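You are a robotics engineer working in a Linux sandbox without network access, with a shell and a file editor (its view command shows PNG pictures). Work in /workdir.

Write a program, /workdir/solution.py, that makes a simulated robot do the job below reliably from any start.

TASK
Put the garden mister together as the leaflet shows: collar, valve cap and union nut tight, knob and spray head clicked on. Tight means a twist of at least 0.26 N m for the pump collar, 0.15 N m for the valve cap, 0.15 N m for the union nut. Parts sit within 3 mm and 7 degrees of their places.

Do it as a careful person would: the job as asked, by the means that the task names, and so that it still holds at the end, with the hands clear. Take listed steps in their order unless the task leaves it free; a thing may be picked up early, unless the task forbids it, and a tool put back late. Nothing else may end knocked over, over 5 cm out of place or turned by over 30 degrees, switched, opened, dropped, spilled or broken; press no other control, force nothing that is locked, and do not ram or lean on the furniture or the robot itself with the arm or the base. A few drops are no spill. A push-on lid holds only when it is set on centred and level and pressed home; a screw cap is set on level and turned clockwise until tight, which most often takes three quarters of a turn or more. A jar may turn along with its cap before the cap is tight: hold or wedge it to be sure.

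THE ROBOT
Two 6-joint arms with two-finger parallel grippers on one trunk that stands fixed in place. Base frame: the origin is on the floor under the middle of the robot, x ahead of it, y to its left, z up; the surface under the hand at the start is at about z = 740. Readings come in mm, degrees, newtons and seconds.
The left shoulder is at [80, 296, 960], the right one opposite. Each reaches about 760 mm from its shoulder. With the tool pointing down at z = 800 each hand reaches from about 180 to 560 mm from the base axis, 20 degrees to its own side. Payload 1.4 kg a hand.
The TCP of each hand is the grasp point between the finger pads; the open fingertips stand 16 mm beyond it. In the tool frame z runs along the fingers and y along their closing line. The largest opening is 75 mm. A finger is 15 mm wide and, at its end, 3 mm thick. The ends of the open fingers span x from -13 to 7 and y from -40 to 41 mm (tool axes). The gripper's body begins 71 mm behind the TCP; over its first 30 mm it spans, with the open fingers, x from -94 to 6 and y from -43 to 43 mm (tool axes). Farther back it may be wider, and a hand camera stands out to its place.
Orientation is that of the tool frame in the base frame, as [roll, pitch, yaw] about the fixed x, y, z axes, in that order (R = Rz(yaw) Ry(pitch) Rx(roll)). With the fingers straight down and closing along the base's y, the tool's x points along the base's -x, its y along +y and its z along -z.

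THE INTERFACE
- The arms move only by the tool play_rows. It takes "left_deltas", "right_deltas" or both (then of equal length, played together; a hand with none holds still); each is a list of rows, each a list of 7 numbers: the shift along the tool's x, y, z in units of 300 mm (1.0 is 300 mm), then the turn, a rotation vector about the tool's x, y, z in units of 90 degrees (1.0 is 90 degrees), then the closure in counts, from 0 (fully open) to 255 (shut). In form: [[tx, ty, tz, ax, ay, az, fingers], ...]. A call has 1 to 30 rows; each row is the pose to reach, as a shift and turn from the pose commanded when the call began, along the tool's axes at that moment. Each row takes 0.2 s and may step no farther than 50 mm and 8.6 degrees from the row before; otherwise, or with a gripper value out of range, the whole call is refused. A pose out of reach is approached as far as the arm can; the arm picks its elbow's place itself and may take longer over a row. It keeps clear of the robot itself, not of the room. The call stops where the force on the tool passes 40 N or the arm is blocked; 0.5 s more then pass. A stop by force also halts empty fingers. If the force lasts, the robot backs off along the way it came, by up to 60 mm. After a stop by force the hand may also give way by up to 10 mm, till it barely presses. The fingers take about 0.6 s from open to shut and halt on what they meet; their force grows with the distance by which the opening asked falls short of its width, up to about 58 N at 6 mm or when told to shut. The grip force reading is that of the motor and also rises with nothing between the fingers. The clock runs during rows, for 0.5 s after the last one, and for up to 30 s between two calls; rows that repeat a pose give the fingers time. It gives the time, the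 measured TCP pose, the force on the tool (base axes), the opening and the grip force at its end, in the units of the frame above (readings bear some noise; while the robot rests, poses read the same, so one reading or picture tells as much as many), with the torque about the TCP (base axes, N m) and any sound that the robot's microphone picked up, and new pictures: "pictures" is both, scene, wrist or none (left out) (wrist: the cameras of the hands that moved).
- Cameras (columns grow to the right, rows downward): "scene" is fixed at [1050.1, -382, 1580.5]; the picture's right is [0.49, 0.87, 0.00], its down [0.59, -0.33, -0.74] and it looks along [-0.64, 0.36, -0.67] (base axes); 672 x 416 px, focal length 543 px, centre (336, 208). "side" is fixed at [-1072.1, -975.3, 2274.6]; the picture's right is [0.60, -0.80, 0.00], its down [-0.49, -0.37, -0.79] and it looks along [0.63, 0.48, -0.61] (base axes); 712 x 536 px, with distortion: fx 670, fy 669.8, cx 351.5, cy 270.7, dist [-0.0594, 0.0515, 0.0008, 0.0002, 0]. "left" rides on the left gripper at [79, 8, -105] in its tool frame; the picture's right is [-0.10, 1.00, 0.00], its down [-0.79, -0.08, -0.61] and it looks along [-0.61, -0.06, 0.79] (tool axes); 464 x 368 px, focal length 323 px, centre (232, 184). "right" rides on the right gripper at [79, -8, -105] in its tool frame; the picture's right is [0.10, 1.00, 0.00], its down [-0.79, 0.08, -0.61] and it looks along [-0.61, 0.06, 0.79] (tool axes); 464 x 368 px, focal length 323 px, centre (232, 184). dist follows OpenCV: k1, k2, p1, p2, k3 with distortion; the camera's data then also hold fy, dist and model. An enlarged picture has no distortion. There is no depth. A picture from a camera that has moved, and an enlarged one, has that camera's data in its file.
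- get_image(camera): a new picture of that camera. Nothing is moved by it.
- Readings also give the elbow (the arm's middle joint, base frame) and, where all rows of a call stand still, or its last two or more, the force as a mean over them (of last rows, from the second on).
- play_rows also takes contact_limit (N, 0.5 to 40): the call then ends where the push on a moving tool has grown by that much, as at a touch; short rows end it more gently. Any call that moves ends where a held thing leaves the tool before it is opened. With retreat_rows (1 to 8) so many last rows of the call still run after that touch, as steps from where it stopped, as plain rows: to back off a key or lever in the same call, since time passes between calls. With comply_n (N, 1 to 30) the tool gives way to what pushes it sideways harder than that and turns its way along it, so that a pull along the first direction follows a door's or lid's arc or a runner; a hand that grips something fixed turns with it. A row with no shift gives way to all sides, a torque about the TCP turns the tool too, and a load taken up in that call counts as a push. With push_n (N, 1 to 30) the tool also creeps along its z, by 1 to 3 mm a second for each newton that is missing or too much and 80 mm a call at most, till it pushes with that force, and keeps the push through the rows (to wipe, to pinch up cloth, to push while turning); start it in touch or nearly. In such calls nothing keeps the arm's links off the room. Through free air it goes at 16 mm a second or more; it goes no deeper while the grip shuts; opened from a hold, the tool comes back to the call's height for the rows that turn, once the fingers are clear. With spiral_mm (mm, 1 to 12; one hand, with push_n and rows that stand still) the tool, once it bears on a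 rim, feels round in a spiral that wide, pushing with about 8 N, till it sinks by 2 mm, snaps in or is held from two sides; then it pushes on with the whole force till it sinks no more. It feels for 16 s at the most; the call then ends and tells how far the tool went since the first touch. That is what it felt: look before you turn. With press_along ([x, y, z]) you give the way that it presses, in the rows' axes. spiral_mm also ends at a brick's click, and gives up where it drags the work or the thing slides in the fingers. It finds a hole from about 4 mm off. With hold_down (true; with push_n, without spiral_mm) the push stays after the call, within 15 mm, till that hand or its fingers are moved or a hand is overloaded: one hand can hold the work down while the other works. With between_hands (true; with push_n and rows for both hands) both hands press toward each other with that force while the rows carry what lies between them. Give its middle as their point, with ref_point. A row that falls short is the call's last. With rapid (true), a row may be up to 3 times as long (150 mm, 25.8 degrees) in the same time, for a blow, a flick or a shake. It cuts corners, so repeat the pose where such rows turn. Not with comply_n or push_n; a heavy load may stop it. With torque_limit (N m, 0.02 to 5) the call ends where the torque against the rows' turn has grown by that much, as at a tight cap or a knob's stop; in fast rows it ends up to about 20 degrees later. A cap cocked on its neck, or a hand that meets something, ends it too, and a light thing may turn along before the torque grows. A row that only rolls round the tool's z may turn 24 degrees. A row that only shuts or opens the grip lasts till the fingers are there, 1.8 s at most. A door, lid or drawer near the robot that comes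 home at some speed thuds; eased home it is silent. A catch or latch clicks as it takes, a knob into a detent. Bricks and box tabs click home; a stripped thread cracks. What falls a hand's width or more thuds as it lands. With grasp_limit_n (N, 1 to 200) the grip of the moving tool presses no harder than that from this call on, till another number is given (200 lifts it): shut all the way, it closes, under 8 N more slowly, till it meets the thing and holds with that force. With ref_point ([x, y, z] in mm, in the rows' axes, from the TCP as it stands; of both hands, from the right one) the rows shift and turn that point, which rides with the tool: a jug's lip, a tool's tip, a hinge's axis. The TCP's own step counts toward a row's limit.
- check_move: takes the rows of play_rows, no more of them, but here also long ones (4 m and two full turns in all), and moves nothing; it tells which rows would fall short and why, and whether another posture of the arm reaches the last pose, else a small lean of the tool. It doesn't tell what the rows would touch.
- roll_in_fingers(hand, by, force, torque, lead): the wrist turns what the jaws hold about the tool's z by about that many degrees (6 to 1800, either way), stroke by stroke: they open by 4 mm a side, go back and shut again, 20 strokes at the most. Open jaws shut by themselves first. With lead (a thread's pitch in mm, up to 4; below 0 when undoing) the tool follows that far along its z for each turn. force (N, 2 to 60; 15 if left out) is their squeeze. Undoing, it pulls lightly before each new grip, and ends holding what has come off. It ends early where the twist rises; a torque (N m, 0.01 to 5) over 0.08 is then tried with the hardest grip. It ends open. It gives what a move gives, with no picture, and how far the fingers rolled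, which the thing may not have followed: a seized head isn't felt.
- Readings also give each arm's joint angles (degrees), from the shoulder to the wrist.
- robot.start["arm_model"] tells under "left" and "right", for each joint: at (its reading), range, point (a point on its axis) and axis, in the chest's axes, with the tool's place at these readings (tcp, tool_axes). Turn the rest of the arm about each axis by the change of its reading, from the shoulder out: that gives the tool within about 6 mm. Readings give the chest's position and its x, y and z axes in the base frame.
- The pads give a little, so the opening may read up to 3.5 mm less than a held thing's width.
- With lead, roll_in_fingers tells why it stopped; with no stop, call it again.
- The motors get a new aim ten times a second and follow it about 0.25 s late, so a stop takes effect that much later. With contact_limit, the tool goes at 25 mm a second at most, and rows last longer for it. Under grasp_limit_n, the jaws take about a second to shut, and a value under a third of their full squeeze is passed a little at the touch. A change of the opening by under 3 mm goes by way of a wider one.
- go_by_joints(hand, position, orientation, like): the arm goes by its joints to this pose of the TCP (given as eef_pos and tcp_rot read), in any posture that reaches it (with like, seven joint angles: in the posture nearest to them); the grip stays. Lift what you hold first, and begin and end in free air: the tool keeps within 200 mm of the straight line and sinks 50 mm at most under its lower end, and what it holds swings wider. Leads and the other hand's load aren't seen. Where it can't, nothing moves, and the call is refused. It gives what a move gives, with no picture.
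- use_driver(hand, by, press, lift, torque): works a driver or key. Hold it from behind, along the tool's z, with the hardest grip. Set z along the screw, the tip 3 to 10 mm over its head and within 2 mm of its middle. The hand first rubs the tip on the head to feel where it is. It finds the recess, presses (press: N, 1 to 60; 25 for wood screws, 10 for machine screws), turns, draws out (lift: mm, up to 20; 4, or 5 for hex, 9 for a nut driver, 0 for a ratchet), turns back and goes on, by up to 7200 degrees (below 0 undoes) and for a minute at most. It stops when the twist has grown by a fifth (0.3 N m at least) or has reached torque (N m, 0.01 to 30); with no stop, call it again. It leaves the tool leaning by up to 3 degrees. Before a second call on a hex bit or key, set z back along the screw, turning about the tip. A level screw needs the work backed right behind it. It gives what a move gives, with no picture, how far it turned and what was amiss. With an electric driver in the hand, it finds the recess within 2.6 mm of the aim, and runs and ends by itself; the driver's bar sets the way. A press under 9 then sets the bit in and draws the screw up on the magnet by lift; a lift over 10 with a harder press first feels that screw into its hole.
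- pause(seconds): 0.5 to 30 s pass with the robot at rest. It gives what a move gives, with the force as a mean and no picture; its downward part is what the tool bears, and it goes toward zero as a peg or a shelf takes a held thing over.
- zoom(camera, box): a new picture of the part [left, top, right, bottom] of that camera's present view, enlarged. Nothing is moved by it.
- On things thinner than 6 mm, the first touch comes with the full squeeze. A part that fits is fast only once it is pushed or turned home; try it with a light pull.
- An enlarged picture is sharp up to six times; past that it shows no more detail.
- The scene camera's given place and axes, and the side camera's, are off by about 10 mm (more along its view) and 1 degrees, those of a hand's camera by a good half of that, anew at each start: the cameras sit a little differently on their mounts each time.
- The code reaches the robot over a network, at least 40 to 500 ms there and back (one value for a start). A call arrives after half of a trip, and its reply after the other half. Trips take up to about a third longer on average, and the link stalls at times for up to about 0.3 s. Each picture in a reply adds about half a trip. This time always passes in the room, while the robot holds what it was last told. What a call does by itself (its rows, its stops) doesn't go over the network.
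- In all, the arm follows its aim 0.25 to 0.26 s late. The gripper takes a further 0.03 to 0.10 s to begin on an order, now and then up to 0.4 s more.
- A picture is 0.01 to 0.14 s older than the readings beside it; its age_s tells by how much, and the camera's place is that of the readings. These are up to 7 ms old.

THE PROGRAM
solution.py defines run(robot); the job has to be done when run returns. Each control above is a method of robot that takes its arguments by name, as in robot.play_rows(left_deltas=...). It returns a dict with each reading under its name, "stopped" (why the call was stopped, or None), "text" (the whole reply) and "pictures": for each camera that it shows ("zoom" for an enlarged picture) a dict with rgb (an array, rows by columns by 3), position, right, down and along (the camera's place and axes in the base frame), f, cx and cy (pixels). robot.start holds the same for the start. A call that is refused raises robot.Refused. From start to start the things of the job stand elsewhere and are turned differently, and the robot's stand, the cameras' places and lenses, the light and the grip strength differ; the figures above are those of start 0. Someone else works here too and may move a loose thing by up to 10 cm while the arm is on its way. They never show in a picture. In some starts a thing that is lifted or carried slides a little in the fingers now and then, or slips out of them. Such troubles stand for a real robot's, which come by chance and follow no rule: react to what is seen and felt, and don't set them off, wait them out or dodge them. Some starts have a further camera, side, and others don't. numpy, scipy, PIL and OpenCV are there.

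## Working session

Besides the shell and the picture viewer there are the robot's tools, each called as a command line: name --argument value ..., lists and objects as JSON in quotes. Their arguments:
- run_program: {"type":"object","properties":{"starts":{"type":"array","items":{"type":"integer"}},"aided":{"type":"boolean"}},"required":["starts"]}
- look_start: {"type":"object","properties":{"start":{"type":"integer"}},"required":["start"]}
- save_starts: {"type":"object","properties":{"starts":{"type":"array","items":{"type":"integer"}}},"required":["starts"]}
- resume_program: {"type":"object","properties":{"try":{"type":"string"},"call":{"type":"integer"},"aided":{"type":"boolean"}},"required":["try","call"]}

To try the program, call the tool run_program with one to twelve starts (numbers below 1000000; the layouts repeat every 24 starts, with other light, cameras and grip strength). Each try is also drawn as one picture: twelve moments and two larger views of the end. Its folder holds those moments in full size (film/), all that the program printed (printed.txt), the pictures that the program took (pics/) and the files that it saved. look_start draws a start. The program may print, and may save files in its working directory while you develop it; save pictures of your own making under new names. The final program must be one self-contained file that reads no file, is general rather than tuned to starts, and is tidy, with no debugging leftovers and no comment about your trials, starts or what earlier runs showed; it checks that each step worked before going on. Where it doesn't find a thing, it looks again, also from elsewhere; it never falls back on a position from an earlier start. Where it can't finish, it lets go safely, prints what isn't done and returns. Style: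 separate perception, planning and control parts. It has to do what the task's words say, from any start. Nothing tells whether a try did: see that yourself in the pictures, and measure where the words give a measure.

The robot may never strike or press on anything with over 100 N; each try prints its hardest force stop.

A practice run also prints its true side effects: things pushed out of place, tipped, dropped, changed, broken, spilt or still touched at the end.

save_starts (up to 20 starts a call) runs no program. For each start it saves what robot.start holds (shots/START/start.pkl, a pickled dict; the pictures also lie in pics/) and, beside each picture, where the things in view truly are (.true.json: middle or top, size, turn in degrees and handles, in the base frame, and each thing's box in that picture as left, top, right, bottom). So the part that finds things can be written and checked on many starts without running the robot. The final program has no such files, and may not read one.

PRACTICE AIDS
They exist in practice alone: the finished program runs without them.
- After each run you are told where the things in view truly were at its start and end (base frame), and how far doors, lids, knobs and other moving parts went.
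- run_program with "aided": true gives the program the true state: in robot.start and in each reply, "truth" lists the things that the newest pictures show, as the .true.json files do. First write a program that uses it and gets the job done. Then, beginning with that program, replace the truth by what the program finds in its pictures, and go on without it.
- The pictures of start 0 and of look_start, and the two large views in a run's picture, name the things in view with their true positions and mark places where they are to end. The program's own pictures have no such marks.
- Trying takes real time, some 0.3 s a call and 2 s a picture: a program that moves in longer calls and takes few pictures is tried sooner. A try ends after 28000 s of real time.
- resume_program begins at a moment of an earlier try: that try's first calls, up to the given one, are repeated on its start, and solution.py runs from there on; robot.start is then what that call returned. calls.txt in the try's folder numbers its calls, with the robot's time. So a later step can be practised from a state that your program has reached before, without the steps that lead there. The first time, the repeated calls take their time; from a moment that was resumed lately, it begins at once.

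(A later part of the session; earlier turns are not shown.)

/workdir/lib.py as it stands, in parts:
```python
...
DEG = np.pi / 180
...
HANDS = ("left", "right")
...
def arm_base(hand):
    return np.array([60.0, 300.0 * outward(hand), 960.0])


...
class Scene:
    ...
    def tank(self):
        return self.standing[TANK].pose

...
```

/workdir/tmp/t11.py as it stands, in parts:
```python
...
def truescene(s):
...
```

```bash
cd /workdir; cat src/m_skills.py src/n_screw.py
```

```text
# ======================================================================================
# Control: taking a part and fitting it
# ======================================================================================

NUDGES = [np.zeros(3)] * 3 + list(1.1 * heading(np.arange(6) * 2 * np.pi / 3 + np.arange(6) // 3 * np.pi / 3))


class Skill:
    def __init__(self, observer):
        self.observer, self.link, self.scene, self.mover = observer, observer.link, observer.scene, observer.mover


class Insertion(Skill):
    """Lowers a held part into its place. Its own hand's camera and the free hand's watch it from two sides."""

    def __init__(self, observer, step, hand, rot):
        super().__init__(observer)
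        self.step, self.kind, self.hand, self.rot = step, step.kind, hand, rot
        self.lookers, self.alignment, self.clicks = [hand], None, self.link.clicks
        self.top = stack_top(self.scene, step)

    @property
    def clicked(self):
        return self.step.clicks and self.link.clicks > self.clicks

    @property
    def part(self):
        return self.alignment.part(self.link.tool(self.hand))

    def above(self, height):
        """The part's pose with its foot at that height over the port."""
        return pose(apply(self.scene.tank, [self.step.port, 0, height]), self.rot)

    def watch(self, gate):
        """Brings the free hand's camera to where it sees the part meet a gate, across the last camera's view."""
        link, scene, kind, helper, load = self.link, self.scene, self.kind, other(self.hand), self.mover.loads[self.hand]
        tools = [self.above(height) @ invert(load.grip) for height in (gate + 8, self.top + 25, self.step.seat)]
        held = kind.body(self.above(gate + 8))
        features = [apply(scene.tank, scene.top_ring(self.step.port, gate + 1)),
                    apply(held.pose, kind.cloud[kind.cloud[:, 2] < 12][::3])]
        features += [apply(held.pose, kind.cloud[kind.cloud[:, 0] > 20])] if kind.marks else []
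        other_arm = np.concatenate([self.mover.cloud(self.hand, q)
                                    for q in scene.arms[self.hand].joints(np.array(tools + [backed(tools[2])]))])
        last = self.lookers[0]
        eye = ((tools[0] if last == self.hand else link.tool(last)) @ scene.arms[last].mount)[:3, 3]
        joints = plan_viewpoint(Room(scene, (), other_arm), helper, self.above(gate)[:3, 3], features,
                                [scene.mister(), held, hand_body(self.hand, load.width, tools[0])], eye)
        if joints is not None:
            link.set_opening(helper, 3)
            self.mover.travel(helper, joints)
            self.lookers = [helper, self.hand]

    def look(self, alignment, height=None):
        """Looks at where the part's foot meets the mister, at about that height, or else at the whole of both.

        Returns how well each camera saw the two.
        """
        link, scene, kind, found = self.link, self.scene, self.kind, []
        for hand in self.lookers:
            tool = link.tool(self.hand)
            if height is None:
                points = np.concatenate([apply(scene.tank, TANK.cloud[TANK.cloud[:, 2] > TANK_TOP + 1]),
                                         apply(alignment.part(tool), kind.cloud)])
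            else:
                ring = np.append(alignment.spot[:2], height - 5) + max(kind.radius, 12) * heading(np.arange(8) * np.pi / 4)
                points = np.concatenate([ring, ring - 16 * UP, apply(alignment.part(tool), kind.cloud[kind.cloud[:, 2] < 28])])
            view = link.closeup(hand, apply(alignment.seen_by(hand), points), 6)
            found.append(alignment.take_in(height, view, scene.mister(), tool) if view else [0, 0])
        return np.array(found)

    def require(self, found):
        if not found.any(0).all():
            raise Trouble(f"the {self.kind.name} and the tank do not show as expected")

    def first_look(self):
        """A part that is not round may have turned as it was gripped, so several turns are tried."""
        grip, spot = self.observer.check_load(self.hand).grip, self.above(self.step.gates[0])[:3, 3]
        guesses = [Alignment(self.hand, spot, self.kind, grip @ pose(rot=about(2, spin * DEG)))
                   for spin in ((0, -7, 7, -14, 14) if self.kind.marks else (0,))]
        found, self.alignment = max(((self.look(guess), guess) for guess in guesses), key=lambda f: f[0][:, 1].sum())
        self.require(found)

    def align(self, goal):
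        """Brings the part to a pose on the mister, as the cameras see it."""
        link, hand = self.link, self.hand
        for _ in range(4):
            tool = self.alignment.tool_for(goal)
            link.slide(hand, tool, step=8)
            link.settle(hand, tool)
            self.require(self.look(self.alignment, goal[2, 3]))
            shift, turn = distance(self.part, goal)
            if shift < 1.2 and turn < 1.5 * DEG:
                break
        link.settle(hand, self.alignment.tool_for(goal), 0.7)

    def sink(self, height):
        """Lowers the part's foot to a height. Returns by how much it falls short."""
        link, hand, way = self.link, self.hand, self.part[2, 3] - TABLE_Z - height
        link.slide(hand, shifted(link.aim(hand), -way * UP), step=3 if way < 20 else 5, contact_limit=9)
        return self.part[2, 3] - TABLE_Z - height + 0.3 * max(link.force(hand)[2] - 1.5, 0)

    def enter(self, gate, height):
        """Takes the foot through a gate. A second viewpoint helps where the first leaves doubt or has misled."""
        for attempt, nudge in enumerate(NUDGES):
            goal = shifted(self.above(gate + 5), nudge)
            self.align(goal)
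            if attempt == 2 or attempt < 2 and self.alignment.doubt(self.link.tool(self.hand)) > 0.9:
                self.watch(gate)
                self.alignment.loosen(0.05, 1, 0)
                self.look(self.alignment)
                self.align(goal)
            if self.sink(height) < 3 or self.clicked:
                return
            self.link.slide(self.hand, self.alignment.tool_for(self.above(gate + 6)), step=5)
            self.alignment.loosen(0.05, 0.05, 0.6)
        raise Trouble(f"the {self.kind.name} does not go in")

    def run(self):
        step, link, hand = self.step, self.link, self.hand
        self.mover.travel(hand, self.scene.arms[hand].joints(self.above(self.top + 25) @ invert(self.mover.loads[hand].grip)))
        self.watch(step.gates[0])
        self.first_look()
        if self.top > step.gates[0] + 1:
            link.slide(hand, self.alignment.tool_for(self.above(self.top + 8)), step=8)
        end = step.seat + step.rest - 1
        for gate in step.gates:
            self.enter(gate, max(gate - 5, end))
        if step.gates[-1] - 5 > end and not self.clicked:
            self.sink(end)
        for force in (8, 14, 20) if step.clicks else ():
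            if not self.clicked:
                link.press(hand, force)


class Fitter(Skill):
    """Each skill ends with the hands in free air, also when it gives up."""

    def approach(self, kind, taking):
        """Brings the open fingers around a loose part, with a last look on the way. Returns the part's pose."""
        link, hand, T = self.link, taking.hand, self.scene.standing[kind].pose
        link.set_opening(hand, taking.opening)
        self.mover.travel(hand, self.scene.arms[hand].joints(backed(T @ taking.tool)))
        T = self.observer.locate(hand, kind, T)
        link.slide(hand, backed(T @ taking.tool, 25))
        if not self.observer.inspect(hand, kind, T, spread(1.2, 0.5 * DEG, spin=2 * DEG if kind.marks else 1e-3)):
            link.slide(hand, backed(T @ taking.tool))
            T = self.observer.locate(hand, kind, T)
            link.slide(hand, backed(T @ taking.tool, 25))
        link.slide(hand, T @ taking.tool, step=7)
        link.settle(hand, T @ taking.tool)
        return T

    def pick(self, step, taking):
        link, scene, kind, hand = self.link, self.scene, step.kind, taking.hand
        T = self.approach(kind, taking)
        link.grip(hand, 0, grasp_limit_n=step.squeeze)
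        if not self.mover.grips(hand, taking.width):
            self.mover.let_go(hand, taking.opening)
            self.mover.withdraw(hand)
            raise Trouble(f"the fingers did not close on the {kind.name}")
        grip = invert(link.tool(hand)) @ T
        grip[1, 3] -= apply(grip @ taking.tool, PINCH)[1]
        self.mover.loads[hand] = Load(kind, grip, taking.width, taking.final)
        del scene.standing[kind]
        if not self.mover.lift(hand, lifting_height(scene, step, T)):
            raise Trouble(f"the {kind.name} did not come up")
        scene.solve()

    def put_down(self, hand, T):
        """Stands the held part on the table at T."""
        link, scene, load = self.link, self.scene, self.mover.loads[hand]
        self.mover.travel(hand, scene.arms[hand].joints(shifted(T, 30 * UP) @ invert(load.grip)))
        tool = T @ invert(self.observer.check_load(hand).grip)
        link.slide(hand, shifted(tool, 6 * UP), step=8)
        link.settle(hand, shifted(tool, 6 * UP))
        link.slide(hand, shifted(link.aim(hand), -9 * UP), step=2, contact_limit=6)
        self.mover.let_go(hand, load.width + 12)
        self.mover.withdraw(hand)
        scene.place(load.kind, T)
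        self.observer.locate(hand, load.kind, T)
        scene.solve()

    def fit(self, step, hand, rot):
        """Sets the held part in its place and lets it go. Returns whether it was heard to click."""
        load, insertion = self.mover.loads[hand], Insertion(self.observer, step, hand, rot)
        try:
            insertion.run()
        except Trouble:
            self.mover.lift(hand, max(TABLE_Z + insertion.top + 25 - (self.link.tool(hand) @ load.grip)[2, 3], 0))
            raise
        self.mover.let_go(hand, load.width + 9)
        self.mover.withdraw(hand)
        self.scene.fitted[step.kind] = step.place(step.set_on)
        return insertion.clicked


# ======================================================================================
# Control: screwing
# ======================================================================================

SCREWING_SQUEEZE = 45.0
THREAD_DOUBT = 95 * DEG  # a part may begin to resist that long before it should be tight


class Thread:
    """How far a part has been screwed down, and the twists it took beyond what the joints' friction reads as."""

    def __init__(self, step, above_seat):
        self.step, self.to_go = step, above_seat / step.pitch
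        self.idle, self.twists, self.wary = [0.05], [0.0], 0

    def note(self, angle, reading, stopped):
        self.to_go -= angle
        self.twists.append(reading - np.percentile(self.idle, 70))
        self.wary = 4 if stopped else self.wary - 1
        if self.to_go > THREAD_DOUBT and self.twists[-1] < 0.15:
            self.idle.append(reading)

    @property
    def resistance(self):
        return self.twists[-1] if self.twists[-1] > 0.08 else 0.0

    @property
    def tight(self):
        """With half as much again as is needed, or with a little more for a long while."""
        needed, twists = self.step.twist, self.twists
        return (twists[-1] > 1.5 * needed + 0.04 and (twists[-2] > 0.08 or twists[-1] > 1.5 * needed + 0.2)
                or min(twists[-10:]) > needed + 0.04)

    @property
    def next_turn(self):
        if self.resistance:
            return 2.5 * DEG
        return 10 * DEG if self.wary > 0 else np.clip(self.to_go - THREAD_DOUBT, 10 * DEG, 65 * DEG)


class Screwer(Skill):
    """One hand pins the tank to the table; the other turns a part down its thread, stroke by stroke."""

    def locate_tank(self, hand):
        tank = self.observer.follow_tank(hand)
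        if tank is None:
            raise Trouble("the tank does not show where it was")
        return tank

    def pin(self, pinning):
        link, scene, hand = self.link, self.scene, pinning.hand
        link.set_opening(hand, 0)
        self.mover.travel(hand, scene.arms[hand].joints(shifted(pinning.tool(scene.tank), 50 * UP)))
        tool = pinning.tool(self.locate_tank(hand))
        link.slide(hand, shifted(tool, 6 * UP), step=10)
        link.settle(hand, shifted(tool, 6 * UP))
        free = link.force(hand)[2]
        for depth in range(1, 12, 2):
            if not link.slide(hand, shifted(tool, -depth * UP), step=2) or link.force(hand)[2] > free + 2.5:
                break
        link.relax(hand)
        self.keep_pinned(hand)

    def keep_pinned(self, hand):
        """Presses anew if a stop has ended the push."""
        link = self.link
        if distance(link.tool(hand), link.aim(hand))[0] > 15:
            raise Trouble("the hand slid off the tank")
        if link.force(hand)[2] < 0.5 * PINNING_FORCE:
            link.relax(hand)
            if not link.press(hand, PINNING_FORCE):
                raise Trouble("the hand finds no hold on the tank")

    def turn(self, thread, stroke):
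        """Turns the gripped part clockwise through a stroke. Returns how far it turned.

        Once the part resists, the two hands push sideways against each other to keep the tank from turning along.
        """
        link, hand, helper, start = self.link, stroke.hand, stroke.pinning.hand, self.link.tool(stroke.hand)
        centre = apply(start, PINCH)
        lever = (apply(link.tool(helper), PINCH) - centre) * [1, 1, 0]
        done, brace = 0.0, np.zeros(3)
        while (left := stroke.first_yaw - stroke.last_yaw - done) > 2 * DEG and not thread.tight:
            angle = min(thread.next_turn, left)
            more = 800 * thread.resistance * np.cross(UP, lever) / (lever @ lever) - brace
            pushes = {hand: link.pushes[hand] if thread.resistance else link.push_for(hand, SCREWING_FORCE), helper: link.pushes[helper]}
            whole = link.circle(hand, centre, -angle, thread.step.pitch * angle, {hand: pushes[hand] - more, helper: pushes[helper] + more},
                                torque_limit=0.25 if angle > 11 * DEG else 2.0)
            before, done = done, -wrap(bearing(link.tool(hand)[:3, 1]) - bearing(start[:3, 1]))
            thread.note(done - before, link.twist(hand, centre), bool(link.reply["stopped"]))
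            brace = (brace + more) * whole
            if not whole and not link.reply["stopped"]:
                break
            self.keep_pinned(helper)
        if brace.any():
            link.play({hand: np.linspace(link.aims[hand], link.joints(hand), 4), helper: np.tile(link.aims[helper], (4, 1))},
                      {hand: np.zeros(3), helper: link.pushes[helper] - brace})
        return done

    def run_down(self, step, stroke):
        """Grips, turns and lets go till the part is tight."""
        link, scene, kind, hand = self.link, self.scene, step.kind, stroke.hand
        thread, opening = Thread(step, scene.fitted[kind][2, 3] - step.seat), min(step.width + 12, FULL_OPENING)

        def tool_at(tank):
            return grasp_poses(apply(tank, scene.fitted[kind][:3, 3]), step.low, stroke.first_yaw, stroke.tilt)

        link.set_opening(hand, opening)
        self.mover.travel(hand, scene.arms[hand].joints(backed(tool_at(scene.tank))))
        try:
            while not thread.tight:
                if thread.to_go < -2 * np.pi:
                    raise Trouble(f"the {kind.name} does not get tight")
                tool = tool_at(self.locate_tank(hand))
                link.slide(hand, tool, step=12)
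                link.settle(hand, tool)
                link.grip(hand, 0, grasp_limit_n=SCREWING_SQUEEZE)
                if not self.mover.grips(hand, step.width):
                    raise Trouble(f"the fingers did not close on the {kind.name}")
                self.keep_pinned(other(hand))
                angle = self.turn(thread, stroke)
                scene.fitted[kind] = step.place(0 if thread.tight else max(thread.to_go * step.pitch, 0))
                if angle < 5 * DEG and not thread.resistance:
                    raise Trouble(f"the arm does not get round the {kind.name}")
                if not thread.tight:
                    self.mover.let_go(hand, opening)
                    link.circle(hand, apply(link.aim(hand), PINCH), angle)
        finally:
            self.mover.let_go(hand, opening)
            self.mover.withdraw(hand)

    def screw(self, step):
        """Returns the hand that did the turning, which still faces the part."""
        stroke = plan_stroke(self.scene, step)
        if not stroke:
            raise Trouble(f"no hand can turn the {step.kind.name}")
        self.mover.park(stroke.hand)
        try:
            self.pin(stroke.pinning)
            self.run_down(step, stroke)
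        finally:
            self.unpin(stroke)
        return stroke.hand

    def unpin(self, stroke):
        link, helper = self.link, stroke.pinning.hand
        if distance(link.tool(helper), stroke.pinning.tool(self.scene.tank))[0] < 40:
            link.let_up(helper)
            room, solids = self.mover.room(helper), solids_of(helper, 0)
            way = self.scene.arms[helper].joints(shifted(link.aim(helper), np.outer([15, 30, 50], UP)))
            if room.clearance(solids, way).min() < 4:
                self.mover.park(stroke.hand)
            self.mover.lift(helper, 50)
```

```bash
cd /workdir; cat src/p_job.py dev/h.py dev/x7.py dev/x8.py tmp/s.sh tmp/L.sh; cat tmp/t22.py tmp/t11.py tmp/ck.py
```

```text
# ======================================================================================
# The job
# ======================================================================================

ATTEMPTS = 7


def sits_well(step, seat, above_seat):
    """Whether a pose on the mister is the right one. It cannot be too low, so that is put down to the picture."""
    off = twist_between(step.place(above_seat), seat)
    return off[2] < 2.5 and np.hypot(*off[:2]) < 3.5 and np.linalg.norm(off[3:]) < 6 * DEG


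class Job:
    """Works through the leaflet. What comes next follows from where the part is: lost, loose, held or on the mister."""

    def __init__(self, robot):
        self.scene = Scene()
        self.link = Link(robot, self.scene.arms)
        self.mover = Mover(self.link, self.scene)
        self.observer = Observer(self.link, self.scene, self.mover)
        self.fitter, self.screwer = Fitter(self.observer), Screwer(self.observer)
        self.done = []
        self.hand = HANDS[0]  # the one that was last at work
        self.takings = 0      # how often the present part has been taken

    def find(self, step):
        if self.observer.search([step.kind], self.scene.lost_at):
            if not self.takings or next(self.observer.seats(self.hand, step, step.set_on), None) is None:
                raise Trouble(f"the {step.kind.name} is nowhere to be seen")
            self.scene.fitted[step.kind] = step.place(step.set_on)

    def take(self, step):
        taking = plan_taking(self.scene, step, choosy=not self.takings)
        if not taking or self.takings > 6:
            raise Trouble(f"there is no way to bring the {step.kind.name} to the mister")
        self.hand = taking.hand
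        self.fitter.pick(step, taking)
        self.takings += 1

    def deliver(self, step):
        planner, load = CarryPlanner(self.scene, step), self.observer.check_load(self.hand)
        goal = planner.placing(self.hand, load) if load.final else None
        if goal is None:
            self.put_down(planner)
        elif self.fitter.fit(step, self.hand, goal[:3, :3]):
            self.done.append(step)

    def put_down(self, planner):
        goal = planner.putting_down(self.hand, self.mover.loads[self.hand])
        if goal is None:
            raise Trouble(f"there is no place to put the {planner.kind.name} down")
        self.fitter.put_down(self.hand, goal)

    def check_seat(self, step):
        """Looks at a part on the mister. If it has come off, or sits badly and can be taken again, it counts as loose."""
        scene, kind, seat = self.scene, step.kind, None
        above_seat = scene.fitted[kind][2, 3] - step.seat
        for seat in self.observer.seats(self.hand, step, above_seat):
            if sits_well(step, seat, above_seat):
                return
        if step.twist and above_seat < step.rest - 0.5:
            if seat is not None and seat[2, 3] > step.seat + above_seat + 2.5:
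                scene.fitted[kind] = step.place(min(seat[2, 3] - step.seat, step.rest - 1))
                raise Trouble(f"the {kind.name} has not gone down its thread")
        elif self.takings < 3 and (seat is not None or not self.observer.search([kind], scene.tank[:3, 3])):
            del scene.fitted[kind]
            if seat is not None:
                scene.place(kind, scene.tank @ seat)
            raise Trouble(f"the {kind.name} does not sit in its place")

    def finish(self, step):
        self.check_seat(step)
        if step.twist:
            self.hand = self.screwer.screw(step)
            self.check_seat(step)
        self.done.append(step)

    def advance(self, step):
        if self.mover.loads[self.hand]:
            self.deliver(step)
        elif step.kind in self.scene.fitted:
            self.finish(step)
        elif step.kind in self.scene.standing:
            self.take(step)
        else:
            self.find(step)

    def recover(self):
        """Notices a part that has left the fingers, and looks for the tank if that may be to blame."""
        hand, load = self.hand, self.mover.loads[self.hand]
        if load:
            self.link.stay(hand, 4)
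            if not self.mover.grips(hand, load.width):
                self.scene.lost_at = np.append(self.link.tool(hand)[:2, 3], TABLE_Z)
                self.mover.let_go(hand, load.width + 9)
        if load or self.scene.fitted.keys() - {step.kind for step in self.done}:
            self.observer.find_tank()

    def complete(self, step):
        self.takings = 0
        for attempt in range(ATTEMPTS):
            try:
                if attempt:
                    self.recover()
                while step not in self.done:
                    self.advance(step)
                return
            except Trouble as trouble:
                print(f"Trouble: {trouble}.")
        raise Trouble(f"the {step.kind.name} could not be fitted")

    def stand_down(self, step):
        """Puts down what is still held and takes both arms away."""
        if self.mover.loads[self.hand]:
            self.put_down(CarryPlanner(self.scene, step))
        for hand in (self.hand, other(self.hand)):
            self.mover.park(hand)


def run(robot):
    job, step = Job(robot), STEPS[0]
    try:
        job.observer.survey()
        for step in STEPS:
            job.complete(step)
    except (Trouble, robot.Refused) as trouble:
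        print(f"Giving up: {trouble}.")
    try:
        job.stand_down(step)
    except (Trouble, robot.Refused) as trouble:
        print(f"The arms could not be cleared away: {trouble}.")
    left = [step.kind.name for step in STEPS if step not in job.done]
    print(f"Not done: {', '.join(left)}." if left else "The mister is put together.")

# ---------------- dev harness ----------------
import pickle, sys, time, os, io, traceback
np.set_printoptions(suppress=True, linewidth=200, precision=1)
G = globals(); LOG = open('log.txt', 'w'); OV = []
def log(*a):
    print(f'[{D.n}]', *a, file=LOG, flush=True)
class D: step = None; n = 0; robot = None; truth = {}; fit = None; pics = 0
class Spy:
    def __init__(s, r): s.r = r; s.start = r.start; s.Refused = r.Refused
    def __getattr__(s, name):
        f = getattr(s.r, name)
        def g(**k):
            D.n += 1; r = f(**k)
            for t in r.get('truth') or []:
                o = D.truth.get(t['name']); D.truth[t['name']] = t
                if o and 'tray' not in t['name'] and 'centre' in t and np.linalg.norm(np.subtract(o['centre'], t['centre'])) > 5 and not (D.step and t['name'].endswith(D.step.kind.name) and any(D.fit.mover.loads.values())):
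                    log('MOVED', t['name'], o['centre'], '->', t['centre'], 'tilt', t.get('tilt'))
            extra = [l for l in r['text'].split('\n') if not any(l.startswith(p) for p in ('left_', 'right_', 'clock', 'chest', 'pics', 'truth'))]
            if name == 'play_rows' and (r['stopped'] or any(w in r['text'] for w in ('reach', 'sound', 'heard', 'body', 'click', 'thud', 'crack'))): log('  !!', r['stopped'], [l[:150] for l in extra if 'allow a turn' not in l and 'stopped in' not in l])
            return r
        return g
def _names():
    out = {id(k): ('kind', i) for i, k in enumerate(KINDS)}; out.update({id(k): ('step', i) for i, k in enumerate(STEPS)})
    out.update({id(v): ('g', n) for n, v in G.items() if isinstance(v, type) and v.__module__ == Scene.__module__}); return out
class Pk(pickle.Pickler):
    def persistent_id(s, o):
        if o is D.robot: return ('robot', 0)
        return s.names.get(id(o))
class Up(pickle.Unpickler):
    def persistent_load(s, p): return D.robot if p[0] == 'robot' else KINDS[p[1]] if p[0] == 'kind' else STEPS[p[1]] if p[0] == 'step' else G[p[1]]
def checkpoint(tag, *extra):
    b = io.BytesIO(); p = Pk(b); p.names = _names(); p.dump((D.n, D.fit, extra)); open(f'ck_{tag}.pkl', 'wb').write(b.getvalue()); log('checkpoint', tag)
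def restore(path):
    D.n, D.fit, extra = Up(open(path, 'rb')).load(); return extra
def tru(kind):
    t = [t for n, t in D.truth.items() if n.endswith(kind.name)]
    return t and (t[0]['centre'], t[0]['foot_top_z'], t[0]['yaw'], t[0]['tilt']) or ()
def overlay(view, bodies, text):
    im = (255 * (np.clip(view.image, 0, 255) / 255.) ** 0.7).astype(np.uint8)
    for b, scr, col in bodies:
        for u in view.project(visible_outline(view, b, scr, 5)[0]): cv2.circle(im, tuple(int(x) for x in np.round(u)), 1, col, -1)
    im = np.ascontiguousarray(im[::-1, ::-1]); cv2.putText(im, text, (2, 16), 0, .55, (0, 0, 0), 3); cv2.putText(im, text, (2, 16), 0, .55, (255, 255, 0), 1)
    os.makedirs('ov', exist_ok=True); D.pics += 1; cv2.imwrite(f'ov/{D.n:04d}_{D.pics % 10}.jpg', im[..., ::-1])
def _wrap(cls, name):
    def deco(f):
        old = getattr(cls, name); setattr(cls, name, lambda *a, **k: f(old, *a, **k))
    return deco
_sight = sight; LAST = []
def sight(view, body, prior, screens=()):
    s = _sight(view, body, prior, screens); LAST.append((view, body, screens, s)); del LAST[:-4]; return s
def draw_last(n, text):
    L = LAST[-n:]
    if not L: return
    q = ' '.join(f'{s.quality:.2f}/{s.share:.1f}' if s else 'none' for *_, s in L)
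    overlay(L[0][0], [(Body(b.pieces, s.pose if s else b.pose), scr, c) for (v, b, scr, s), c in zip(L, ((0, 255, 0), (255, 0, 255)))], f'{D.n} {text} {q}'); return q
@_wrap(Observer, 'inspect')
def _(old, s, hand, kind, T, prior):
    LAST.clear(); r = old(s, hand, kind, T, prior); log('inspect', hand, kind.name, T[:3, 3], draw_last(1, kind.name), twist_between(T, r.pose)[:3] if r else 'REJECT'); return r
@_wrap(Alignment, 'take_in')
def _(old, s, label, view, mister, tool):
    r = old(s, label, view, mister, tool); k = np.tile([1, 1, 1, 1 / DEG, 1 / DEG, 1 / DEG], 3); x = s.state * k
    log(' align', str(label)[:5], view.hand, draw_last(2, str(label)[:5]), x[:6], x[6:12], x[12:]); return r
def peek(*kinds): D.robot.get_image(camera='scene'); log('truth', *[(k.name, tru(k)) for k in kinds])
def feel(hand, tag=''):
    r = D.fit.link.reply; log('  feel', tag, 'F', np.array(r[hand + '_force']), 'M', np.round(r[hand + '_wrist_torque'], 2).tolist(), 'w', r[hand + '_width'], 'g', r[hand + '_grasp_force'])
@_wrap(Insertion, 'sink')
def _(old, s, height):
    d = s.alignment.doubt(s.link.tool(s.hand)); r = old(s, height); feel(s.hand, f'sink {height:.0f} short {r:.1f} doubt {d:.2f}'); return r
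@_wrap(Insertion, 'watch')
def _(old, s, gate):
    d = s.alignment and s.alignment.doubt(s.link.tool(s.hand)); old(s, gate); log('WATCH', s.kind.name, s.lookers, d and round(d, 2))
@_wrap(Link, 'twist')
def _(old, s, hand, centre):
    r = old(s, hand, centre); log(f'   twist {r:.2f} yaw {bearing(s.tool(hand)[:3, 1]) / DEG:.0f} F', s.force(hand), s.pushes[hand]); return r
def begin(robot, ck=None):
    D.robot = Spy(robot)
    for t in robot.start.get('truth') or []: D.truth[t['name']] = t
    if ck:
        extra = restore(ck); L = D.fit.link; L.reply = robot.start
        if not hasattr(L, 'pushes'): L.aims = {x: L.joints(x) for x in HANDS}; L.pushes = {x: np.zeros(3) for x in HANDS}
        return extra
    D.fit = Job(D.robot); return ()
def guarded(f):
    def run(robot):
        try: f(robot)
        except Exception: log(traceback.format_exc()); print(traceback.format_exc()[-100:])
    return run
@_wrap(Link, 'grip')
def _(old, s, hand, opening, **k):
    r = old(s, hand, opening, **k)
    if k: log('  grip', hand, r, k, s.reply[hand + '_grasp_force'], s.force(hand))
    return r
@_wrap(Observer, 'find_on_mister')
def _(old, s, hand, step, up):
    LAST.clear(); r = old(s, hand, step, up); q = draw_last(1, 'seat'); t = tru(step.kind)
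    log('SEAT', step.kind.name, q, None if r is None else (r[:3, 3] - step.place()[:3, 3]), 'true', t and round(t[1][0] - 740 - step.seat, 1), t and t[3], '' if r is None or not step.kind.marks or not t else (round(bearing(r[:3, 0]) / DEG), t[2] - tru(TANK)[2])); return r
@_wrap(Screwer, 'turn')
def _(old, s, th, stroke):
    n = len(th.twists); r = old(s, th, stroke); log(' turned', round(r / DEG), 'to go', round(th.to_go / DEG), np.round(th.twists[n:], 2).tolist(), f'idle {np.percentile(th.idle, 70):.2f}', 'pin', s.link.force(other(stroke.hand))); return r
@_wrap(Link, 'press')
def _(old, s, hand, force):
    r = old(s, hand, force)
    if force > 6: log('  press', hand, force, r, s.force(hand), s.tool(hand)[:3, 3])
    return r
_pg = plan_taking
def plan_taking(scene, step, choosy):
    g = _pg(scene, step, choosy); log('=====', step.kind.name, g and (g.hand, round(np.arccos(-g.tool[2,2]) / DEG), round(np.arcsin(g.tool[2,1]) / DEG), round(float(g.score), 1), g.final)); return g
@_wrap(Observer, 'check_load')
def _(old, s, hand):
    LAST.clear(); g = s.mover.loads[hand].grip; r = old(s, hand); d = r.grip @ invert(g)
    log(' load', r.kind.name, draw_last(2, 'load'), apply(d, PINCH) - PINCH, rotation_vector(d[:3, :3]) / DEG, 'w', s.link.opening(hand), 'true', tru(r.kind)); return r
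_init = Trouble.__init__
def _ti(s, *a): _init(s, *a); log('TROUBLE', *a, D.step and tru(D.step.kind))
Trouble.__init__ = _ti
@_wrap(Job, 'complete')
def _(old, s, step):
    D.step = step; t = time.time(); old(s, step); log('DONE', step.kind.name, f'{time.time() - t:.0f}s', 'clock', s.link.reply.get('clock'), 'tank', tru(TANK)[::2], (peek(step.kind, TANK) or '') if step.clicks else ''); checkpoint(step.kind.name.split()[-1])
@_wrap(Job, '__init__')
def _(old, s, robot):
    for t in robot.start.get('truth') or []: D.truth[t['name']] = t
    D.robot = robot if isinstance(robot, Spy) else Spy(robot); old(s, D.robot); D.fit = s
@_wrap(Observer, 'survey')
def _(old, s):
    old(s); log('missing', [k.name for k in KINDS if k not in s.scene.standing], 'tank', tru(TANK)[::2]); checkpoint('survey')
run = guarded(run)
# no screwing: picks, relays, insertions and clicks only
def _noscrew(s, step): return D.fit.hand
Screwer.screw = _noscrew
@_wrap(Job, 'finish')
def _(old, s, step):
    s.check_seat(step); s.done.append(step)

import pickle
def run(robot):
    sc = Scene(); link = Link(robot, sc.arms); rng = np.random.default_rng(1); out = []
    for p, yaw, tilt in (([480, 20, 1010], 30, 20), ([520, 60, 1010], 50, 50), ([450, -20, 1000], -20, 35), ([500, 0, 1010], 85, 40)):
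        link.swing({'left': [parked('left')]})
        link.swing({'right': [inverse('right', pose(p, hand_rotation(yaw * DEG, tilt * DEG)))]})
        qr = link.joints('right'); cloud = arm_cloud(sc.arms['right'], qr, 75); T0 = link.tool('left'); n = 0
        while n < 45:
            target = cloud[rng.integers(len(cloud))]
            if target[0] < 300: continue
            R = hand_rotation(rng.uniform(-120, 60) * DEG, rng.uniform(0, 60) * DEG)
            mine = hand_cloud('left', 75); a = mine[rng.integers(len(mine))]
            d = unit(rng.normal(size=3) * [1, .6, .6] + [0, 1, 0])
            Ts = pose(target - R @ a + np.linspace(250, 40, 30)[:, None] * d, R)
            if (sc.arms['left'].slack(Ts) < 0.03).any(): continue
            m = invert(T0) @ Ts
            rows = np.column_stack([m[:, :3, 3] / 300, rotation_vector(m[:, :3, :3]) / (90 * DEG), np.zeros(30)]).tolist()
            try: r = robot.check_move(left_deltas=rows)
            except robot.Refused as e: print(str(e)[:80]); continue
            n += 1; out.append((qr, Ts, r['text']))
    pickle.dump(out, open('self.pkl', 'wb')); print(out[0][2][:600])
#!/bin/bash
# usage: s.sh RUNNO pattern [maxlines per start] [width]
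for d in /workdir/runs/$1_*; do echo "# $(basename $d)"; grep -E "$2" $d/log.txt | sed 's/np.float64//g; s/garden mister //; s/  */ /g' | cut -c1-${4:-130} | tail -${3:-12}; done | head -c 9000
#!/bin/bash
# usage: L.sh RUN START from to [width]
awk -F'[][]' -v a=$3 -v b=$4 '$2>=a && $2<=b' /workdir/runs/$1_start$2/log.txt | sed 's/np.float64//g; s/garden mister //; s/  */ /g' | cut -c1-${5:-170} | head -c 8000
from t11 import *
for s in map(int,sys.argv[1:]):
    scene=truescene(s); out=[]; t=time.time()
    for st in STEPS:
        for leg in range(3):
            t1=time.time(); c=plan_taking(scene,st,not leg); nm=st.kind.name.split()[-1][:4]
            if not c: out.append(nm+':NONE'); break
            tilt=np.arccos(-c.tool[2,2])/DEG; roll=np.arcsin(c.tool[2,1])/DEG
            load=Load(st.kind,invert(c.tool),c.width,c.final); P=CarryPlanner(scene,st)
            goal=P.placing(c.hand,load) if c.final else P.putting_down(c.hand,load)
            if goal is None: out.append(nm+':NOGOAL'); break
            if c.score<-3.5 or not c.final or leg: out.append(f"{nm}:{c.hand[0]}{tilt:.0f}"+(f'r{roll:.0f}w{c.width}' if abs(roll)>1 else '')+f' {c.score:.1f}'+('' if c.final else f'->{goal[:2,3].round()} {time.time()-t1:.0f}s'))
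            if c.final: break
            scene.place(st.kind,goal)
        del scene.standing[st.kind]; scene.fitted[st.kind]=st.place()
    print(s,f'{time.time()-t:.0f}s',' | '.join(out),flush=True)
import sys; sys.path.insert(0,'/workdir/dev')
from off2 import *
import os
def truescene(s):
    f=f'/workdir/tmp/furn{s}.pkl'
    scene,V,Z,TP=load10(s)
    if not os.path.exists(f):
        F=[Finder(v) for v in V]; calibrate(scene,F,[h for x in F for h in hints_in(x,KINDS)])
        pickle.dump(({h:a.errors for h,a in scene.arms.items()},scene.trays,scene.leaflet,{k.name:m.state for k,m in scene.standing.items()}),open(f,'wb'))
    e,scene.trays,scene.leaflet,st=pickle.load(open(f,'rb'))
    m=np.median([st[k.name][:3]-TP[k][:3,3] for k in KINDS if k.name in st],0)*[1,1,0]
    for h in HANDS: scene.arms[h].errors=e[h]
    for k in KINDS:
        scene.place(k,shifted(TP[k],m))
        if k.name in st and np.linalg.norm(st[k.name][:2]-scene.standing[k].state[:2])<8: scene.standing[k].state[:2]=st[k.name][:2]
        else: print('   off',k.name)
    scene.socket_tray=scene.trays[1]
    return scene
if __name__=='__main__':
  for s in map(int,sys.argv[1:]):
    scene=truescene(s); out=[]; t=time.time()
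    for st in STEPS:
        g=plan_grasp(scene,st); out.append(st.kind.name.split()[-1][:4]+':'+(f'{g.hand[0]}{g.tilt/DEG:.0f}/{g.score:.1f}' if g else 'NONE'))
        del scene.standing[st.kind]; scene.fitted[st.kind]=st.place()
    print(s,f'{time.time()-t:.0f}s',' '.join(out),flush=True)
import sys,os,json,pickle,io,re,glob,time
sys.path.insert(0,'/workdir')
from lib import *
import lib
from PIL import Image
np.set_printoptions(suppress=True,linewidth=200,precision=1)
class Up(pickle.Unpickler):
    def persistent_load(s,p): return None if p[0]=='robot' else KINDS[p[1]] if p[0]=='kind' else STEPS[p[1]] if p[0]=='step' else getattr(lib,p[1])
def load(path): return Up(open(path,'rb')).load()[1]
def pic(d,n,name='zoom'):
    f=glob.glob(f'{d}/pics/{n:03d}_{name}*.png')[0]; j=json.load(open(f[:-3]+'json')); j['rgb']=np.array(Image.open(f).convert('RGB')); return j
```

```bash
cd /workdir/tmp; cat ../dev/off2.py; sed -n 1,50p ../dev/off.py; cat > t30.py <<'E'
from t11 import *
import matplotlib
E
python3 -c "import matplotlib" 2>&1 | tail -1
cat > t30.py <<'E'
from t11 import *
for s in range(12):
    scene=truescene(s); o=[]
    for k,m in scene.standing.items():
        r=min(np.linalg.norm((m.state[:3]-arm_base(h))[:2]) for h in HANDS)
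        if r>590: o.append(f"{k.name.split()[-1]} ({m.state[0]:.0f},{m.state[1]:.0f},{m.state[2]:.0f}) r{r:.0f}"+(f" yaw{m.state[3]/DEG:.0f}" if k.marks else ''))
    print(s,'trays',[T[:2,3].round().tolist() for T in scene.trays],'leaf',scene.leaflet[:2,3].round(),'tank',scene.tank[:2,3].round(),'|',', '.join(o))
E
OMP_NUM_THREADS=1 python3 t30.py
```

```text
from off import *
np.set_printoptions(suppress=True,linewidth=200)
KN={k.name:k for k in KINDS}
def load10(s):
    d=pickle.load(open(f'/workdir/runs/010_start{s}/log.pkl','rb')); scene=Scene()
    for h in HANDS: scene.arms[h].mount=d['mounts'][h]
    def mk(e,pic,q):
        h=e['h'];T=scene.arms[h].tool(q); return View(pic,h,q,T@scene.arms[h].mount,[hand_body(h,e['tools'][h][1],T)])
    V=[mk(e,e['pic'],e['q']) for e in d['log']]
    Z=[(i,sc,KN[n],invert(V[i].camera)@T,mk(e,pic,q)) for i,e in enumerate(d['log']) for sc,n,T,pic,q in e['zooms']]
    return scene,V,Z,true_poses(d['truth'])
def show(items,cols=4,k=1):
    ims=[];cache={}
    for s,j in items:
        if s not in cache: cache={s:load10(s)}
        scene,V,Z,TP=cache[s]; i,sc,kd,Tc,z=Z[j]; T=V[i].camera@Tc; g=sight(z,kd.body(T),picture_prior(z,kd,T,3*DEG))
        im=canvas(z,k); drawbody(im,z,kd.body(g.pose if g else T)); cv2.putText(im,f'{s},{j} {kd.name} {sc:.2f} q{g.quality if g else 0:.2f}',(2,14),0,.5,(255,255,0),1); ims.append(im)
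    grid(ims,cols)
import sys; sys.path.insert(0,'/workdir')
from lib import *
import pickle,time
def readT(st,h): return pose(st[h+'_eef_pos'],Rotation.from_euler('xyz',st[h+'_tcp_rot'],degrees=True).as_matrix())
def load(s,run='009'):
    d=pickle.load(open(f'/workdir/runs/{run}_start{s}/log.pkl','rb')); return d['log'],d['truth']
def true_poses(truth):
    out={}
    for k in KINDS:
        t=[t for t in truth if t['name'].endswith(k.name)]
        if not t: continue
        t=t[0]; p=np.array([*t['centre'][:2],t['foot_top_z'][0]]); y=t['yaw']*DEG
        if k is TANK: out[k]=pose(p+26*heading(np.array(y)),about(2,y))
        elif k is HEAD: out[k]=pose(p-12.5*heading(np.array(y-np.pi/2)),about(2,y-np.pi/2))
        else: out[k]=pose(p)
    return out
def canvas(v,k=2): return cv2.resize((255*(np.clip(v.image,0,255)/255.)**0.7).astype(np.uint8),None,fx=k,fy=k,interpolation=cv2.INTER_CUBIC)
def dots(im,v,px,col=(0,255,0)):
    k=im.shape[1]/v.size[0]
    for u in px: cv2.circle(im,tuple(int(x) for x in np.round((u+.5)*k-.5)),1 if k>1.5 else 0,col,-1)
def drawbody(im,v,body,col=(0,255,0),screens=()): dots(im,v,v.project(visible_outline(v,body,screens,4)[0]),col)
def grid(ims,cols,out='/workdir/tmp/v.png'):
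    ims=list(ims); ims+=[0*ims[0]]*(-len(ims)%cols); cv2.imwrite(out,np.vstack([np.hstack(ims[i:i+cols]) for i in range(0,len(ims),cols)])[...,::-1])
def views_of(s):
    L,truth=load(s); arms={h:ArmModel(h) for h in HANDS}; V=[]
    for h in HANDS:
        E=[e for e in L if e['h']==h and not e.get('fingers')]; M=invert(readT(E[0]['state'],h))@camera_pose(E[0]['pic'])
        O=[e for e in E if e['state'][h+'_width']>20]
        arms[h].mount=fit_mount([View(e['pic'],h,None,M) for e in O],O[0]['state'][h+'_width'])
        for e in E:
            q=inverse(h,camera_pose(e['pic'])@invert(M)); T=arms[h].tool(q)
            V.append(View(e['pic'],h,q,T@arms[h].mount,[hand_body(h,e['state'][h+'_width'],T)])); V[-1].opening=e['state'][h+'_width']
    return V,arms,true_poses(truth)
def recam(scene,V):
    for v in V:
        T=scene.arms[v.hand].tool(v.joints); v.camera=T@scene.arms[v.hand].mount; v.screens[0].pose=T
def calibrated(s):
    import os
    V,arms,TP=views_of(s); scene=Scene(); scene.arms=arms; F=[Finder(v) for v in V]
    for k in KINDS: scene.place(k,TP[k])
    for within,doubt,kinds in((70,3*DEG,(TANK,CAP,SEAL,KNOB,BUSH,HEAD,NUT,PLUNGER,TUBE)),(12,.5*DEG,KINDS)):
        scene.measurements=[]
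        for f in F:
            for k in kinds:
                for sc,T in f.find(k,scene.standing[k].state,within,1):
                    if sc>(.55 if within>20 else .4):
                        g=sight(f.view,k.body(T),picture_prior(f.view,k,T,doubt))
                        if g and g.quality>.4: scene.note(k,g)
        mis=scene.solve(12); recam(scene,V)
    return scene,V,F,TP,mis
ModuleNotFoundError: No module named 'matplotlib'
0 trays [[478.0, 411.0], [481.0, -228.0]] leaf [720.  95.] tank [464. 173.] | bush (649,89,740) r626
1 trays [[523.0, 339.0], [523.0, -291.0]] leaf [759.  24.] tank [578. -30.] | head (794,-289,740) r734 yaw120
2 trays [[499.0, 291.0], [496.0, -345.0]] leaf [717.  -0.] tank [530. -58.] | cap (687,-492,740) r656
3 trays [[460.0, 444.0], [481.0, -252.0]] leaf [704.  36.] tank [486.  71.] | 
4 trays [[466.0, 387.0], [439.0, -294.0]] leaf [629.  21.] tank [474.  68.] | 
5 trays [[460.0, 300.0], [475.0, -339.0]] leaf [674.  66.] tank [549. -12.] | pin (628,-507,740) r604
   off dip tube
6 trays [[568.0, 417.0], [583.0, -234.0]] leaf [800.  -3.] tank [562.  31.] | tube (681,-167,744) r635, barrel (696,370,744) r639, plunger (669,-61,740) r654
7 trays [[496.0, 405.0], [490.0, -222.0]] leaf [713.  85.] tank [515.  20.] | 
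8 trays [[427.0, 279.0], [433.0, -396.0]] leaf [632.   3.] tank [511. -56.] | 
9 trays [[457.0, 423.0], [487.0, -264.0]] leaf [644. 128.] tank [526.  25.] | 
10 trays [[526.0, 363.0], [520.0, -306.0]] leaf [746. -55.] tank [456.  37.] | cap (664,-325,744) r605, plunger (659,73,740) r640, knob (784,338,740) r725
11 trays [[487.0, 405.0], [466.0, -225.0]] leaf [719.  94.] tank [454.  80.] | bush (662,64,740) r647
```

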